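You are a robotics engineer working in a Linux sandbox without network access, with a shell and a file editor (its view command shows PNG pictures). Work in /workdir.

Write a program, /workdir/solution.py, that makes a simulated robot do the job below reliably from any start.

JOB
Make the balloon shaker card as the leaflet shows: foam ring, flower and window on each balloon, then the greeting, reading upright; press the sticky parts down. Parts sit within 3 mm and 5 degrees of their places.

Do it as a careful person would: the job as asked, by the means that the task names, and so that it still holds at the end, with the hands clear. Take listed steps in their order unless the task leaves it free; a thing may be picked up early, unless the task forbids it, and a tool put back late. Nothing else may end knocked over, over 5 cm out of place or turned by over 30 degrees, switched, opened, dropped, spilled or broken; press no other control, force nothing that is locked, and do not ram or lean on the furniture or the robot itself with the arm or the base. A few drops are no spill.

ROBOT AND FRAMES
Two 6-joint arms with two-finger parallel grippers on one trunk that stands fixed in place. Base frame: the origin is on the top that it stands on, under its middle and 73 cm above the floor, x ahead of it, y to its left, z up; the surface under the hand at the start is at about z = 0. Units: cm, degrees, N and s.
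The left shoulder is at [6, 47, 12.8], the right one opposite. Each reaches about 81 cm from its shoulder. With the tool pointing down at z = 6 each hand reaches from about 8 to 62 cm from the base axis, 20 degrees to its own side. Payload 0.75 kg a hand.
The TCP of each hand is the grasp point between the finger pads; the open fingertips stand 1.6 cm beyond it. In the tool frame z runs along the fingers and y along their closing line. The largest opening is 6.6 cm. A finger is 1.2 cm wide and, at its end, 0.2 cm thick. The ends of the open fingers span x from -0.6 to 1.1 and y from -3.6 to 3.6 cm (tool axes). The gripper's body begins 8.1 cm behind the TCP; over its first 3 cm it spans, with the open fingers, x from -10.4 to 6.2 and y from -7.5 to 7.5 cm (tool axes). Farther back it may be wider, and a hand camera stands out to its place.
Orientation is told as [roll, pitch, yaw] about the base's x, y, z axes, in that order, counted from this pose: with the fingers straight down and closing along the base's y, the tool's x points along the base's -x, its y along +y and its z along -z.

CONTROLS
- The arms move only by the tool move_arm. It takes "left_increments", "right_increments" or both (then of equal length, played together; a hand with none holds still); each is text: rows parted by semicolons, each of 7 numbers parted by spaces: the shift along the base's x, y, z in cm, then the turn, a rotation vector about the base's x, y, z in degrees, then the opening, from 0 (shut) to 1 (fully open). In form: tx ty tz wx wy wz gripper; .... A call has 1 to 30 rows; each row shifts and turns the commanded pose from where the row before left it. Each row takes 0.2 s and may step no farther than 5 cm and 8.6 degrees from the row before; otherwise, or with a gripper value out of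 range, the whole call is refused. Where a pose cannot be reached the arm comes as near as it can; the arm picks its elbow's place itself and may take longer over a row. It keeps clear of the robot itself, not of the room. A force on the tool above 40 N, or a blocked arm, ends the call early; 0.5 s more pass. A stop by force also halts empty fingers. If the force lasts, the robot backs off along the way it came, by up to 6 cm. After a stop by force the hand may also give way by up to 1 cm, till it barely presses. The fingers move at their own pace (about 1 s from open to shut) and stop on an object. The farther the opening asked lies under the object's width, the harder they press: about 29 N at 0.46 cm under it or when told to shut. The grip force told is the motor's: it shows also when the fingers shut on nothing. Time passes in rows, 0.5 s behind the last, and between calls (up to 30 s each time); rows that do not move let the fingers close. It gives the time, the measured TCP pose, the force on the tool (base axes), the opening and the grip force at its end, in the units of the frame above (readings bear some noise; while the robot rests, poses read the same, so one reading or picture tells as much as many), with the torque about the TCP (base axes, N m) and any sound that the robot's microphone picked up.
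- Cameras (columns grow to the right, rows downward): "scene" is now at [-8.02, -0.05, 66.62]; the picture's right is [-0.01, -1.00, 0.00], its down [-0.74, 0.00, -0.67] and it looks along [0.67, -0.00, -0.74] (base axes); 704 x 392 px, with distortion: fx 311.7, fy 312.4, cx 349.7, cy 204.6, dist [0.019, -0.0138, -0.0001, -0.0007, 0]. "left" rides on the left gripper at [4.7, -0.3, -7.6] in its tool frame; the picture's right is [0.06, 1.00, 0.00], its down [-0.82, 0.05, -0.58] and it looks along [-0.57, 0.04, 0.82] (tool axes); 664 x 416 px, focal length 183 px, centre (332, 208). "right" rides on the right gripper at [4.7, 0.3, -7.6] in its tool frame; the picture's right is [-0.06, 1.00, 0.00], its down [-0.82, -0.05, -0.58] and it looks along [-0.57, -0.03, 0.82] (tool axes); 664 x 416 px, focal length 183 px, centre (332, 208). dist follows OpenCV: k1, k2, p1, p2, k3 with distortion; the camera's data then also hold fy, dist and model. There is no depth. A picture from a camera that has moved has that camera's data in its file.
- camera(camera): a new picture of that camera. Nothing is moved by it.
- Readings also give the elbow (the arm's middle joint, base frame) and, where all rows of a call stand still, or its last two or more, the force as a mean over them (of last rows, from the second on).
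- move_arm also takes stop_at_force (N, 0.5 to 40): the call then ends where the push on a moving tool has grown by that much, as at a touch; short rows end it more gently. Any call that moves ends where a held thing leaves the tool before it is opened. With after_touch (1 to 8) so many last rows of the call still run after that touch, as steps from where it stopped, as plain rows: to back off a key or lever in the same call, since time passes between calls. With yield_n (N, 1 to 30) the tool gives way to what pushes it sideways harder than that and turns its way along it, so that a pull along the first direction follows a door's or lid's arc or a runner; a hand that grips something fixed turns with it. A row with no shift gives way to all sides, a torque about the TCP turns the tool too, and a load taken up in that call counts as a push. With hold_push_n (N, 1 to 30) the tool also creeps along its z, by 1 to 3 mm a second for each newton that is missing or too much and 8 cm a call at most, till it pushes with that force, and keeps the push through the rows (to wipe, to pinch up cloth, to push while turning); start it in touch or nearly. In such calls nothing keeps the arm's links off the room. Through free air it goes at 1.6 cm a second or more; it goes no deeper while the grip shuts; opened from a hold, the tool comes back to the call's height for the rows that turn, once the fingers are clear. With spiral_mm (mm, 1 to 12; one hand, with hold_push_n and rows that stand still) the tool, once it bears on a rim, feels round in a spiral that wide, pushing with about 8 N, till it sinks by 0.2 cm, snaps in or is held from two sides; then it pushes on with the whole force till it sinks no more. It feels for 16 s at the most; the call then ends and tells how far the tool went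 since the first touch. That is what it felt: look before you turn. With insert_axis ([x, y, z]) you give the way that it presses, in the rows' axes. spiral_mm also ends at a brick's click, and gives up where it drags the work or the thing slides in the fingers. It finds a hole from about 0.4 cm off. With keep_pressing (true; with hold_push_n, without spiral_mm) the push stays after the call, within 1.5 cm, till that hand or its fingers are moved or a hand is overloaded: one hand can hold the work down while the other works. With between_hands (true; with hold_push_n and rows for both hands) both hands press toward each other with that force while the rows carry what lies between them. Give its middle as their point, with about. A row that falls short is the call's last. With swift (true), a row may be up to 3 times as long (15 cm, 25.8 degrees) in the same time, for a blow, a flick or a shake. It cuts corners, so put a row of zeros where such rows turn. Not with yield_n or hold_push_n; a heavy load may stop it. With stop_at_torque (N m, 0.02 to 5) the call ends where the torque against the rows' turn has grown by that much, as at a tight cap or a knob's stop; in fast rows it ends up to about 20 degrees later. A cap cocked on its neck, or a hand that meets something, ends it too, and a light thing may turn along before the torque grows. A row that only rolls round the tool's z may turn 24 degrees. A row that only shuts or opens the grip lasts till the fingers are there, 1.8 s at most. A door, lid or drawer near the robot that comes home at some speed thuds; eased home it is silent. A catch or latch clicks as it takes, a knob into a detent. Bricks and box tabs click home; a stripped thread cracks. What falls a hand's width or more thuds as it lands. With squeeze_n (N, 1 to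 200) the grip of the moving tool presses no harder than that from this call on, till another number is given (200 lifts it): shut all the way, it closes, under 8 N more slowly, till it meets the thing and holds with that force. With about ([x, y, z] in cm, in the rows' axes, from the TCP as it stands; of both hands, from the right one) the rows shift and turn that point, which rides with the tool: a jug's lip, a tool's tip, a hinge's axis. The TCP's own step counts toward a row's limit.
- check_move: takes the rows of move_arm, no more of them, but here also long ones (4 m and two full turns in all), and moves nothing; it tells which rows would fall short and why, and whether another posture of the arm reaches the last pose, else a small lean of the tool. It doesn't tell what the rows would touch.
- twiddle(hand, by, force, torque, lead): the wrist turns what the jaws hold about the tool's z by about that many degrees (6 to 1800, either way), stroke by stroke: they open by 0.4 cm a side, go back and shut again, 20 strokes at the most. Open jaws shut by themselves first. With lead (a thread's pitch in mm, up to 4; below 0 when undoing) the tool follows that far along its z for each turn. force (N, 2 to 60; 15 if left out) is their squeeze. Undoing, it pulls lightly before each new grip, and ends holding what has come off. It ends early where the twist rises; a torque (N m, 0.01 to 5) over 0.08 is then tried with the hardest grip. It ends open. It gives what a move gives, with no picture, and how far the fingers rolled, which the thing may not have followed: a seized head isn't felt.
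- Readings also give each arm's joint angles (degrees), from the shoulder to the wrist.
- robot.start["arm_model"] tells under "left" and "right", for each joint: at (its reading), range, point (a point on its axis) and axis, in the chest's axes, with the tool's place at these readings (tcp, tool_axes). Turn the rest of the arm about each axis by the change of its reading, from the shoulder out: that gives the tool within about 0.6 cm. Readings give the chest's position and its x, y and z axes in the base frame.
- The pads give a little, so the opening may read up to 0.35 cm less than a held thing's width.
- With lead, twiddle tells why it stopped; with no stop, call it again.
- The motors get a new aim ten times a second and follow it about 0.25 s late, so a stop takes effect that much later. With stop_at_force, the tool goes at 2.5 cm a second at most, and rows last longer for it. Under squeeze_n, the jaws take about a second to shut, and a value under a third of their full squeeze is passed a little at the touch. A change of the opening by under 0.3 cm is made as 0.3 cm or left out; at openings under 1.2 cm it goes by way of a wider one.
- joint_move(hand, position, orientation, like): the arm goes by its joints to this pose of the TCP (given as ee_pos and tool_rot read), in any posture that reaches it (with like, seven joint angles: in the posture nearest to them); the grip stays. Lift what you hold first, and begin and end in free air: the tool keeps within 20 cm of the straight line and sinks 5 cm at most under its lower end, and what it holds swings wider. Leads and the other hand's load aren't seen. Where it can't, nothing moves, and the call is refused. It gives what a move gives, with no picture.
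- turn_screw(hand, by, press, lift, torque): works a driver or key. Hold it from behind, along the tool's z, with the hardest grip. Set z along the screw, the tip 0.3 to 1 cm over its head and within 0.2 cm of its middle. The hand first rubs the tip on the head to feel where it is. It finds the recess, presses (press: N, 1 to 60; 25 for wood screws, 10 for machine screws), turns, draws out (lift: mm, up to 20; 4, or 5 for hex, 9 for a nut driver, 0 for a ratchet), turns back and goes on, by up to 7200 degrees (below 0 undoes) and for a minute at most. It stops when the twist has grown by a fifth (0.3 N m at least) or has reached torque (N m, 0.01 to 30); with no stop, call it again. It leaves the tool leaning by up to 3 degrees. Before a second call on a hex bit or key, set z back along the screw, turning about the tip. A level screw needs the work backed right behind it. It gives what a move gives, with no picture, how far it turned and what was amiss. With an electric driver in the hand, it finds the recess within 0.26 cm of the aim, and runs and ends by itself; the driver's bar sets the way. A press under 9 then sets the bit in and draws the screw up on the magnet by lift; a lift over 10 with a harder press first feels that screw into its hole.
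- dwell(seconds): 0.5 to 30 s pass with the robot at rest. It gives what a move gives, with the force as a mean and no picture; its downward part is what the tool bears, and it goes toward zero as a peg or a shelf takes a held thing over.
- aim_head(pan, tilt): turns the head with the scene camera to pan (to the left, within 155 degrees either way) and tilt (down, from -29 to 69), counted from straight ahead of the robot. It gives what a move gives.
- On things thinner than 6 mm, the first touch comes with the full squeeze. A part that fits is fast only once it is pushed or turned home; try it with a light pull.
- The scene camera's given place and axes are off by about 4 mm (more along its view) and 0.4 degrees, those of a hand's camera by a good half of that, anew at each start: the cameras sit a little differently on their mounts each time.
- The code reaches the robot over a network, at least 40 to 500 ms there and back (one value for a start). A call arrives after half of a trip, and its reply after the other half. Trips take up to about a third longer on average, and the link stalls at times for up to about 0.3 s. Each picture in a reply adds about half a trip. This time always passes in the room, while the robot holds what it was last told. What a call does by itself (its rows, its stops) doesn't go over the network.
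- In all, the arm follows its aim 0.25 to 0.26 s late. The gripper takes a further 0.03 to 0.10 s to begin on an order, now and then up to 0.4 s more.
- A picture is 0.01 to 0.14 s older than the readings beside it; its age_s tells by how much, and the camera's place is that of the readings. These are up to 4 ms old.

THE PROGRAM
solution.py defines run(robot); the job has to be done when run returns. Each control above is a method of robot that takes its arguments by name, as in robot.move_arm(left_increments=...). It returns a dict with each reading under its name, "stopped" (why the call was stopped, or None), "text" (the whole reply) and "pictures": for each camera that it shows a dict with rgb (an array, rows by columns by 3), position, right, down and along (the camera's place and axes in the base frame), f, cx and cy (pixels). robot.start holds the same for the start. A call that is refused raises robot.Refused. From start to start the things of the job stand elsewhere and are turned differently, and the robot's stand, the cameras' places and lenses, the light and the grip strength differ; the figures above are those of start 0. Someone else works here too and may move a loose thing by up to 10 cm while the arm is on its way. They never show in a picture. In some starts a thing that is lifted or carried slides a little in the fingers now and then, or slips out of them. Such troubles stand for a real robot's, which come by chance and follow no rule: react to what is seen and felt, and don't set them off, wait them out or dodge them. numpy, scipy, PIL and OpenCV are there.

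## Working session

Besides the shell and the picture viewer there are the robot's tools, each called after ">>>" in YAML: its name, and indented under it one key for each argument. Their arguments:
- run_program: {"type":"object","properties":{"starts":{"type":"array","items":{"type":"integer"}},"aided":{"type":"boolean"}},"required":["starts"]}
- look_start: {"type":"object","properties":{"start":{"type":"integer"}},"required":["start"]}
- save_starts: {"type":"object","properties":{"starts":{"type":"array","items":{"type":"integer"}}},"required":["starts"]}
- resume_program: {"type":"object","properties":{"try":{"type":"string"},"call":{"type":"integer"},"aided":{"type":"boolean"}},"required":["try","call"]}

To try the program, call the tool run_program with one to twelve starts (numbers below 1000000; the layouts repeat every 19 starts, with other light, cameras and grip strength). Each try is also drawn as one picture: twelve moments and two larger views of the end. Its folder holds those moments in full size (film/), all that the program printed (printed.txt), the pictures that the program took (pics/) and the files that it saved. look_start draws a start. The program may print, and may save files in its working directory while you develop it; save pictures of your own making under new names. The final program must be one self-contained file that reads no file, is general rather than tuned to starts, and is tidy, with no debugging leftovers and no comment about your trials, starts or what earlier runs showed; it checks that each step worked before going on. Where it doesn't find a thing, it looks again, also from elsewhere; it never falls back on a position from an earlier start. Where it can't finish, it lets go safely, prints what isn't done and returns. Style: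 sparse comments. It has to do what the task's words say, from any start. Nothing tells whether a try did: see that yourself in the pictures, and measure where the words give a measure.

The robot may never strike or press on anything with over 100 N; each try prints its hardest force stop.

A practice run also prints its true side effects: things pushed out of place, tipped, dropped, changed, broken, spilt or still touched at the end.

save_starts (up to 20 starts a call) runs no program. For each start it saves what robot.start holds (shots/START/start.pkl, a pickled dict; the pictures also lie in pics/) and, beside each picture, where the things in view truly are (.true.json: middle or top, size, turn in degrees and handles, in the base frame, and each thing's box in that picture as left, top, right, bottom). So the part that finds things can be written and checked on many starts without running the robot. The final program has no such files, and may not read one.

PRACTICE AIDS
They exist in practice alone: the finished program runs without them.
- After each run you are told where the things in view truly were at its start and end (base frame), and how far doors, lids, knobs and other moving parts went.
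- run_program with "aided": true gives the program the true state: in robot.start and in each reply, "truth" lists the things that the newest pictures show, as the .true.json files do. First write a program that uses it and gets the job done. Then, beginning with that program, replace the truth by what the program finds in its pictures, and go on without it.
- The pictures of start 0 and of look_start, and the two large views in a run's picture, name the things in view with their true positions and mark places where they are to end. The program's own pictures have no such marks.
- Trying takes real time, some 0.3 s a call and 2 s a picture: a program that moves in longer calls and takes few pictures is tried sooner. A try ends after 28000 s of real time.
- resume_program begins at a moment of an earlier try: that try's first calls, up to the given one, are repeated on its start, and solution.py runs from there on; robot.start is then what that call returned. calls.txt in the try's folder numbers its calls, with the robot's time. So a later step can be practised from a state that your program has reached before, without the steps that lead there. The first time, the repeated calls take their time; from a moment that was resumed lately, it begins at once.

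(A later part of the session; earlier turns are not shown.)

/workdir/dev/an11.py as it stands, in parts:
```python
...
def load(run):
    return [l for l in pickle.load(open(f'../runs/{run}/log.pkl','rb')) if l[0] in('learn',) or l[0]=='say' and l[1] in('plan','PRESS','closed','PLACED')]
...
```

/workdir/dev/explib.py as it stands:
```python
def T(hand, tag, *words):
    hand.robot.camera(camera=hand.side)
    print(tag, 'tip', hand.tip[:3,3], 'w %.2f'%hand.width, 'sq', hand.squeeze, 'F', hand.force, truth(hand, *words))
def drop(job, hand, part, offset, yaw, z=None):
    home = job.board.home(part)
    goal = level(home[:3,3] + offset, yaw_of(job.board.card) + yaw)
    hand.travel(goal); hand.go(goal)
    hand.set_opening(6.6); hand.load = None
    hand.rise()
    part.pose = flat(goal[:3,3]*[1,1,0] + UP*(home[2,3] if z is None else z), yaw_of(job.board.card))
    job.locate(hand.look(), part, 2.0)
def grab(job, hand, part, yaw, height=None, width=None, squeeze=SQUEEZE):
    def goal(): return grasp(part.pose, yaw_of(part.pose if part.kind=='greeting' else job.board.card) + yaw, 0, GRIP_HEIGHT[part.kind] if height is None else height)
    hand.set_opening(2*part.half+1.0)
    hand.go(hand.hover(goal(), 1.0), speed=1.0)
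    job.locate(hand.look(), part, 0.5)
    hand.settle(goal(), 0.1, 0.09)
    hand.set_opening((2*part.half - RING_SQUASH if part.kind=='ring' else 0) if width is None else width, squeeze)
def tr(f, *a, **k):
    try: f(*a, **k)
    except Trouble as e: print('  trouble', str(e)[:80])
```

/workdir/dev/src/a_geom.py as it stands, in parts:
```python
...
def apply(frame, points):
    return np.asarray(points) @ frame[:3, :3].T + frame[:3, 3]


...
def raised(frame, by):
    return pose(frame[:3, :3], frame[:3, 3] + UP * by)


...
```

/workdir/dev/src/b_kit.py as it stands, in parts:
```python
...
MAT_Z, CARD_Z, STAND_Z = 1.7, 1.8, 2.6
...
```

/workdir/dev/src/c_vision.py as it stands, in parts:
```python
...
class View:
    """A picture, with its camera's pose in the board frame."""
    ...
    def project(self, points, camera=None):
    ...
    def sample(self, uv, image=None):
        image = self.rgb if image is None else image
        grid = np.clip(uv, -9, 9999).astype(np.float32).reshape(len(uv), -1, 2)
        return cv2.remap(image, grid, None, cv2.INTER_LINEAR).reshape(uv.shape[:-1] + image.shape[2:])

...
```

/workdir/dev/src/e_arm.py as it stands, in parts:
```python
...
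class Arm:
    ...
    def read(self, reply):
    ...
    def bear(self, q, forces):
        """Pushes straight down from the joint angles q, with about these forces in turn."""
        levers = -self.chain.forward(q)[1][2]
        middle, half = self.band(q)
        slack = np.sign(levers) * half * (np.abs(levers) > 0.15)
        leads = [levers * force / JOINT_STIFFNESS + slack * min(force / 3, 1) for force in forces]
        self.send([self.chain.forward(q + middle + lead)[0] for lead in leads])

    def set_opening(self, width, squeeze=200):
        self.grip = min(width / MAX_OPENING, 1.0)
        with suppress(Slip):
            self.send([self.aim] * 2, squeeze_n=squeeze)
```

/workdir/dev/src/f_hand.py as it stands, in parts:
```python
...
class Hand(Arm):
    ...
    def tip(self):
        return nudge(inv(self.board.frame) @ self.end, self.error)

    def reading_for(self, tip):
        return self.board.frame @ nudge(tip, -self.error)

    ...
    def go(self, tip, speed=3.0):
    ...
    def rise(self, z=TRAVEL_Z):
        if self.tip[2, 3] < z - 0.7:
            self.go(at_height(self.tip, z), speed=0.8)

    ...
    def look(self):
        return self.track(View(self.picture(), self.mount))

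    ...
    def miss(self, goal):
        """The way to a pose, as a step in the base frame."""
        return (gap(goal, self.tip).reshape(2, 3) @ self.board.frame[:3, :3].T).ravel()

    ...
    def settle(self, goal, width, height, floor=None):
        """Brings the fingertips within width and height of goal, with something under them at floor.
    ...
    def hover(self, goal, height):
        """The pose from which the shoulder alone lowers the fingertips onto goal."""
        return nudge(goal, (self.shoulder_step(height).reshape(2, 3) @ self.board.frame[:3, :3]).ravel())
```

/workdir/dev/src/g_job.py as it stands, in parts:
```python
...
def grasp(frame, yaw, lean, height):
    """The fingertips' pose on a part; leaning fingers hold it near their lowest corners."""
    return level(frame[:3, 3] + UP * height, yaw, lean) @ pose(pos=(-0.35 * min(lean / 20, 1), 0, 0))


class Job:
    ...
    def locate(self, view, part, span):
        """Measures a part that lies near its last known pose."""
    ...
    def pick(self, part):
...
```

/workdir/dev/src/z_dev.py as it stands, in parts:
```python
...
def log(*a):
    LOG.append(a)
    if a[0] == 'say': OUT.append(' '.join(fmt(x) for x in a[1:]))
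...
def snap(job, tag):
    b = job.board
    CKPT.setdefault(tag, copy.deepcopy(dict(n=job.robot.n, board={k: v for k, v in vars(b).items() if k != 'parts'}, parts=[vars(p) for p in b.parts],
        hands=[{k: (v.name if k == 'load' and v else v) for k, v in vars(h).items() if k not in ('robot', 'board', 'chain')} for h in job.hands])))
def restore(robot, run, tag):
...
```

>>> resume_program:
  try: "020_start13"
  call: 4
  aided: true

```text
start 13: the program ran to its end; ended at 143 s after 66 calls; force stops 0; side effects: none; picture: runs/023_start13/film.png
truly, at the start (base frame, cm): large sticky foam ring middle [33.5, 15.5, 2.9], turned -90.0 degrees; gold flower charm middle [25.5, 31.0, 2.8], turned -90.0 degrees; pink balloon window middle [33.5, -23.0, 2.7], turned -90.0 degrees; medium sticky foam ring middle [25.5, -14.5, 2.9], turned -90.0 degrees; purple flower charm middle [33.5, -30.0, 2.8], turned -90.0 degrees; teal balloon window middle [33.5, 24.0, 2.7], turned -90.0 degrees; small sticky foam ring middle [25.5, 23.0, 2.9], turned -90.0 degrees; red flower charm middle [33.5, 31.0, 2.8], turned -90.0 degrees; orange balloon window middle [33.5, -14.5, 2.7], turned -90.0 degrees; blue greeting strip middle [25.5, -25.7, 2.8], turned -90.0 degrees; printed balloon card middle [29.2, 0.5, 1.8], turned -90.0 degrees; shaker card board middle [32.0, 0.5, 1.4], turned -90.0 degrees; shaker card leaflet middle [56.4, 3.8, 13.3], turned -88.0 degrees
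truly, at the end (base frame, cm): large sticky foam ring middle [33.5, 15.5, 2.9], turned -90.0 degrees; gold flower charm middle [25.5, 31.0, 2.8], turned -90.0 degrees; pink balloon window middle [33.5, -23.0, 2.7], turned -90.0 degrees; medium sticky foam ring middle [25.5, -14.5, 2.9], turned -90.0 degrees; purple flower charm middle [33.5, -30.0, 2.8], turned -90.0 degrees; teal balloon window middle [33.5, 24.0, 2.7], turned -90.0 degrees; small sticky foam ring middle [25.5, 23.0, 2.9], turned -90.0 degrees; red flower charm middle [33.5, 31.0, 2.8], turned -90.0 degrees; orange balloon window middle [39.5, -11.6, 1.8], turned -87.0 degrees; blue greeting strip middle [25.5, -25.7, 2.8], turned -90.0 degrees; shaker card board middle [32.0, 0.5, 1.4], turned -90.0 degrees; printed balloon card middle [29.2, 0.5, 1.8], turned -90.0 degrees; shaker card leaflet middle [56.4, 3.8, 13.3], turned -88.0 degrees; yellow t-shirt middle [33.5, 51.6, 2.8], its own corners (two of the hem, then the upper outer ends) [[39.8, 49.8, 0.2], [36.9, 58.5, 0.2], [33.9, 61.2, 0.1], [37.9, 43.4, 0.1]], the middle of its top edge [23.5, 53.7, 0.2], 21% lying open
dropped tip [  7.31 -12.11   5.83] w 6.61 sq 0.1 F [7.3 8.5 1.4] [('orange balloon', [39.4, -11.6, 1.8], -88.0, 0)]
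down tip [  7.5  -12.01   1.84] w 5.19 sq 0.1 F [-1.3  0.3 -2.4] [('orange balloon', [39.4, -11.6, 1.8], -88.0, 0)]
closed tip [  7.49 -12.05   1.94] w 0.00 sq 25.7 F [ 0.81  1.33 -0.95] [('orange balloon', [39.5, -11.6, 1.8], -87.0, 0)]
lift tip [  7.56 -12.06   3.63] w 0.00 sq 25.9 F [ 1.3  1.1 -0.3] [('orange balloon', [39.5, -11.6, 1.8], -87.0, 0)]
down tip [  7.34 -12.2    1.78] w 5.22 sq 0.0 F [-0.8  -0.59  2.61] [('orange balloon', [39.5, -11.6, 1.8], -87.0, 0)]
closed tip [  7.41 -12.28   1.75] w 4.12 sq 5.6 F [-0.86 -0.54  2.9 ] [('orange balloon', [39.5, -11.6, 1.8], -87.0, 0)]
  trouble stopped in row 4 (right hand): the held thing left the tool; the commanded pose 
lift tip [  7.45 -12.34   1.89] w 1.07 sq 0.1 F [-2.3 -1.8 -1.6] [('orange balloon', [39.5, -11.6, 1.8], -87.0, 0)]
down tip [  7.54 -12.11   1.81] w 5.19 sq 0.0 F [-7.47 -7.57  7.61] [('orange balloon', [39.5, -11.6, 1.8], -87.0, 0)]
closed tip [  7.57 -12.12   1.8 ] w 4.64 sq 1.8 F [-4.1  -4.48 10.36] [('orange balloon', [39.5, -11.6, 1.8], -87.0, 0)]
  trouble stopped in row 4 (right hand): the held thing left the tool; the commanded pose 
lift tip [  7.46 -11.85   2.05] w 0.23 sq 0.0 F [ 2.   3.6 -1.1] [('orange balloon', [39.5, -11.6, 1.8], -87.0, 0)]
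```

```bash
cd /workdir/dev; cat > EXP.py <<'E'
exec(open('/workdir/dev/explib.py').read())
job = restore(robot, '020_start13', 'pick large ring')
part = job.board.parts[8]; W = ('orange',)
hand, yaw, lean = job.pick(part)
home = job.board.home(part)
drop(job, hand, part, np.array([7.5,-12,5])-home[:3,3], yaw, MAT_Z)
snap(job, 'dropped'); print(robot.n)
for ln, F, S in ((0, 2, 2), (0, 3, 3), (0, 2, 4), (0, 3, 7), (15, 2, 3), (15, 3, 4)):
    def goal(): return grasp(part.pose, yaw, ln, 0.03 if ln else 0)
    hand.set_opening(2*part.half+0.6)
    hand.go(hand.hover(goal(), 1.0), speed=1.0)
    job.locate(hand.look(), part, 1.0)
    for k in range(3):
        m = hand.miss(goal()); roll = m[3:] @ hand.end[:3,0]
        if abs(roll) < 0.15: break
        hand.go(hand.hover(goal(), 1.0 - 0.2*k), speed=0.5)
    hand.settle(hand.hover(goal(), 0.05), 0.2, 0.08, floor=0.05)
    q = hand.q
    hand.bear(q, [*np.linspace(0, F, 4), *[F]*3])
    hand.set_opening(0, S)
    hand.set_opening(0, S)
    print(ln, F, S, 'roll %.2f' % (hand.miss(goal())[3:] @ hand.end[:3,0]), 'w', hand.width, hand.squeeze, hand.tip[2,3], hand.force)
    tr(hand.move, hand.reading_for(raised(hand.tip, 1.5)), 0.3)
    T(hand, '   lift', *W)
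    if hand.width > 3:
        tr(hand.move, hand.reading_for(raised(hand.tip, -1.0)), 0.5)
    hand.set_opening(2*part.half+1.0)
    hand.rise(4)
    job.locate(hand.look(), part, 1.0)
E
```

```text
(no output)
```

>>> resume_program:
  try: "020_start13"
  call: 4
  aided: true

```text
start 13: the program ran to its end; ended at 244 s after 109 calls; force stops 0; side effects: none; picture: runs/024_start13/film.png
truly, at the start (base frame, cm): large sticky foam ring middle [33.5, 15.5, 2.9], turned -90.0 degrees; gold flower charm middle [25.5, 31.0, 2.8], turned -90.0 degrees; pink balloon window middle [33.5, -23.0, 2.7], turned -90.0 degrees; medium sticky foam ring middle [25.5, -14.5, 2.9], turned -90.0 degrees; purple flower charm middle [33.5, -30.0, 2.8], turned -90.0 degrees; teal balloon window middle [33.5, 24.0, 2.7], turned -90.0 degrees; small sticky foam ring middle [25.5, 23.0, 2.9], turned -90.0 degrees; red flower charm middle [33.5, 31.0, 2.8], turned -90.0 degrees; orange balloon window middle [33.5, -14.5, 2.7], turned -90.0 degrees; blue greeting strip middle [25.5, -25.7, 2.8], turned -90.0 degrees; printed balloon card middle [29.2, 0.5, 1.8], turned -90.0 degrees; shaker card board middle [32.0, 0.5, 1.4], turned -90.0 degrees; shaker card leaflet middle [56.4, 3.8, 13.3], turned -88.0 degrees
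truly, at the end (base frame, cm): large sticky foam ring middle [33.5, 15.5, 2.9], turned -90.0 degrees; gold flower charm middle [25.5, 31.0, 2.8], turned -90.0 degrees; pink balloon window middle [33.5, -23.0, 2.7], turned -90.0 degrees; medium sticky foam ring middle [25.5, -14.5, 2.9], turned -90.0 degrees; purple flower charm middle [33.5, -30.0, 2.8], turned -90.0 degrees; teal balloon window middle [33.5, 24.0, 2.7], turned -90.0 degrees; small sticky foam ring middle [25.5, 23.0, 2.9], turned -90.0 degrees; red flower charm middle [33.5, 31.0, 2.8], turned -90.0 degrees; orange balloon window middle [39.5, -11.7, 1.8], turned -85.0 degrees; blue greeting strip middle [25.5, -25.7, 2.8], turned -90.0 degrees; shaker card board middle [32.0, 0.5, 1.4], turned -90.0 degrees; printed balloon card middle [29.2, 0.5, 1.8], turned -90.0 degrees; shaker card leaflet middle [56.4, 3.8, 13.3], turned -88.0 degrees; yellow t-shirt middle [33.5, 51.6, 2.8], its own corners (two of the hem, then the upper outer ends) [[39.8, 49.8, 0.2], [36.9, 58.5, 0.2], [33.9, 61.2, 0.1], [37.9, 43.4, 0.1]], the middle of its top edge [23.5, 53.7, 0.2], 21% lying open
21
0 2 2 roll -0.09 w 4.12 3.5 1.772687611896827 [3.84 4.34 7.6 ]
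  trouble stopped in row 6 (right hand): the held thing left the tool; the commanded pose 
   lift tip [  7.55 -12.     2.75] w 0.00 sq 17.4 F [-6.5 -7.6 -2.4] [('orange balloon', [39.5, -11.7, 1.8], -85.0, 0)]
0 3 3 roll -0.23 w 4.21 4.5 1.8167307152684173 [-0.28  0.38 11.36]
   lift tip [  7.71 -11.86   3.49] w 0.00 sq 24.6 F [4.  5.2 0.7] [('orange balloon', [39.5, -11.7, 1.8], -85.0, 0)]
0 2 4 roll -0.27 w 4.12 3.2 1.7760097442964464 [-4.1  -3.56  4.18]
  trouble stopped in row 6 (right hand): the held thing left the tool; the commanded pose 
   lift tip [  7.39 -11.99   2.17] w 0.52 sq 0.0 F [0.8 2.4 0.1] [('orange balloon', [39.5, -11.7, 1.8], -85.0, 0)]
0 3 7 roll -0.04 w 4.23 7.1 1.7733978390641654 [1.08 1.17 9.53]
   lift tip [  7.45 -12.18   3.56] w 0.00 sq 25.5 F [-3.5 -3.3 -2.4] [('orange balloon', [39.5, -11.7, 1.8], -85.0, 0)]
15 2 3 roll 0.11 w 4.23 2.4 1.9164249277657193 [4.33 4.29 6.83]
   lift tip [  7.48 -12.13   3.4 ] w 0.00 sq 26.2 F [7.  5.6 0.6] [('orange balloon', [39.5, -11.7, 1.8], -85.0, 0)]
15 3 4 roll -0.06 w 4.12 3.9 1.9084632765277163 [ 5.21  4.68 11.81]
  trouble stopped in row 7 (right hand): the held thing left the tool; the commanded pose 
   lift tip [  7.5  -12.03   2.65] w 0.00 sq 18.0 F [ 0.3 -0.7 -3. ] [('orange balloon', [39.5, -11.7, 1.8], -85.0, 0)]
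```

```bash
cd /workdir/dev; python3 - <<'E'
import pickle,numpy as np,cv2
L=pickle.load(open('../runs/020_start13/log.pkl','rb'))
P=[l for l in L if l[0]=='pre']
idx=[i for i,l in enumerate(P) if l[8]]
print(len(P),[(i,P[i][8]) for i in idx][::3])
sel=[idx[0],idx[3*7],idx[3*8],idx[3*9]]
im=np.vstack([np.hstack([P[i][2] for i in sel[:2]]),np.hstack([P[i][2] for i in sel[2:]])])
cv2.imwrite('/tmp/m.png',cv2.resize(im[...,::-1],None,fx=1.3,fy=1.3,interpolation=cv2.INTER_CUBIC))
E
```

```text
76 [(3, 'large ring'), (12, 'medium ring'), (20, 'small ring'), (28, 'gold flower'), (34, 'purple flower'), (40, 'red flower'), (46, 'pink window'), (54, 'teal window'), (62, 'orange window'), (70, 'greeting')]
```

View /tmp/m.png

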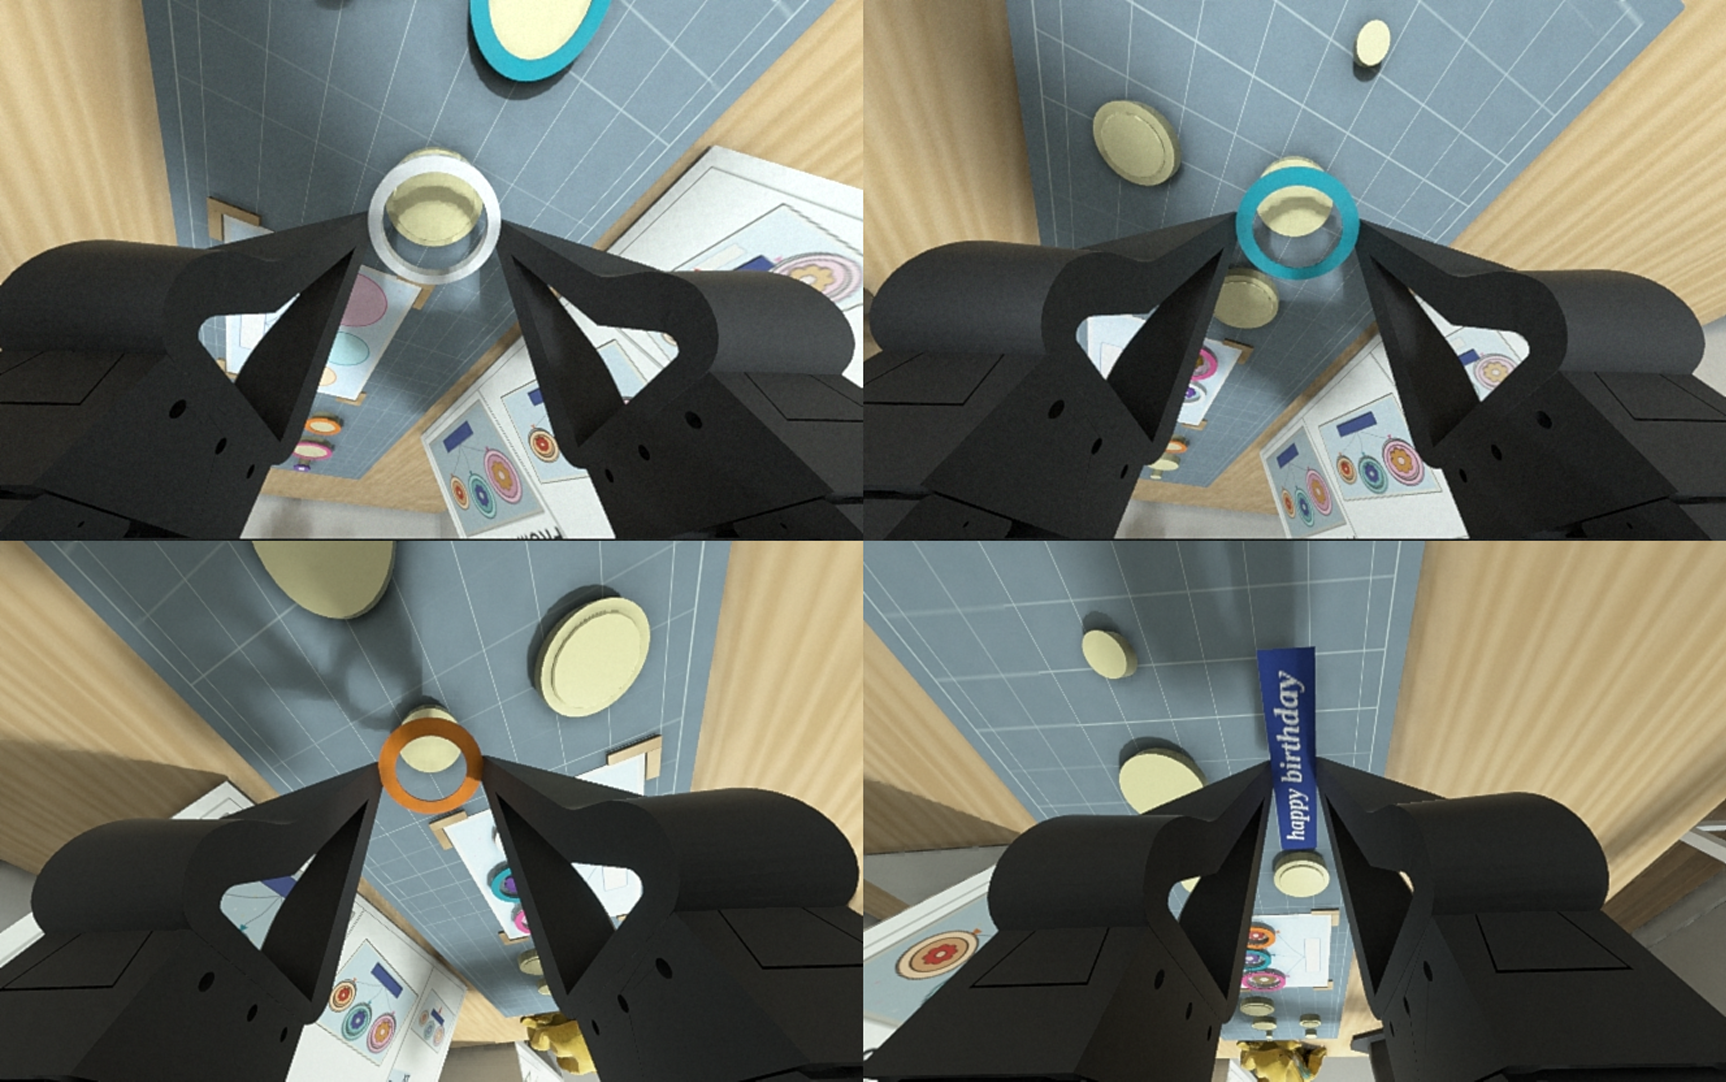

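```bash
cd /workdir/dev; python3 - <<'E'
import pickle,glob,numpy as np
np.set_printoptions(precision=0,suppress=True,linewidth=250)
for r in sorted(glob.glob('../runs/01[89]*')+glob.glob('../runs/020*')):
    for l in pickle.load(open(r+'/log.pkl','rb')):
        if l[0]=='ink': print(r[-11:],l[1][::2])
E
python3 - <<'E'
import pickle,numpy as np,cv2
def log(*a):pass
for f in('a_geom','b_kit','c_vision'): exec(open(f'/workdir/dev/src/{f}.py').read())
rows=[]
for r in ('020_start13','020_start17','019_start9'):
    L=pickle.load(open(f'/workdir/runs/{r}/log.pkl','rb'))
    n=0
    for l in L:
        if l[0]=='pre': pre=l
        if l[0]=='look': tip=l[2]
        if l[0]=='part' and l[1]=='greeting' and n<2:
            n+=1
            v=View(dict(rgb=pre[2],f=183,cx=332,cy=208),tip@pre[4])
            y,x=np.meshgrid(np.linspace(4.4,-4.4,440),np.linspace(1.1,-1.1,110))
            rows.append(v.sample(v.project(apply(l[3],np.stack([x,y,0*x+0.3],-1)))))
im=np.vstack([np.hstack(rows[i:i+2]) for i in (0,2,4)])
cv2.imwrite('/tmp/m.png',im[...,::-1].astype(np.uint8))
E
```

```text
/018_start7 [162. 179. 168. 132. 123. 149. 163. 142. 145. 166. 157. 152. 166. 160. 161. 169. 133.  84.  67.  81. 105. 125. 146. 150. 136.]
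019_start10 [183. 189. 176. 151. 145. 163. 172. 166. 170. 180. 177. 176. 180. 180. 183. 177. 144. 101.  81.  92. 119. 147. 169. 175. 170.]
019_start11 [181. 188. 169. 137. 138. 168. 178. 161. 165. 173. 160. 161. 172. 170. 175. 171. 128.  83.  71.  91. 118. 141. 161. 158. 139.]
019_start12 [174. 183. 159. 123. 127. 164. 176. 153. 157. 168. 150. 149. 160. 158. 174. 178. 128.  77.  65.  83. 107. 131. 155. 148. 121.]
/019_start3 [182. 190. 175. 143. 139. 167. 180. 166. 171. 185. 175. 172. 183. 184. 189. 186. 143.  91.  73.  90. 118. 145. 170. 174. 162.]
/019_start8 [172. 176. 155. 124. 124. 151. 161. 148. 158. 171. 158. 157. 170. 167. 169. 164. 123.  80.  70.  87. 112. 134. 155. 157. 142.]
/019_start9 [182. 187. 160. 123. 123. 153. 158. 136. 150. 169. 152. 152. 166. 166. 180. 178. 127.  78.  68.  86. 111. 132. 154. 145. 117.]
020_start13 [174. 180. 162. 129. 128. 158. 172. 162. 170. 182. 170. 167. 176. 173. 175. 171. 132.  86.  71.  87. 116. 144. 168. 169. 153.]
020_start17 [188. 189. 164. 133. 142. 177. 184. 168. 177. 187. 177. 180. 187. 187. 196. 185. 132.  83.  72.  90. 117. 146. 169. 161. 139.]
```

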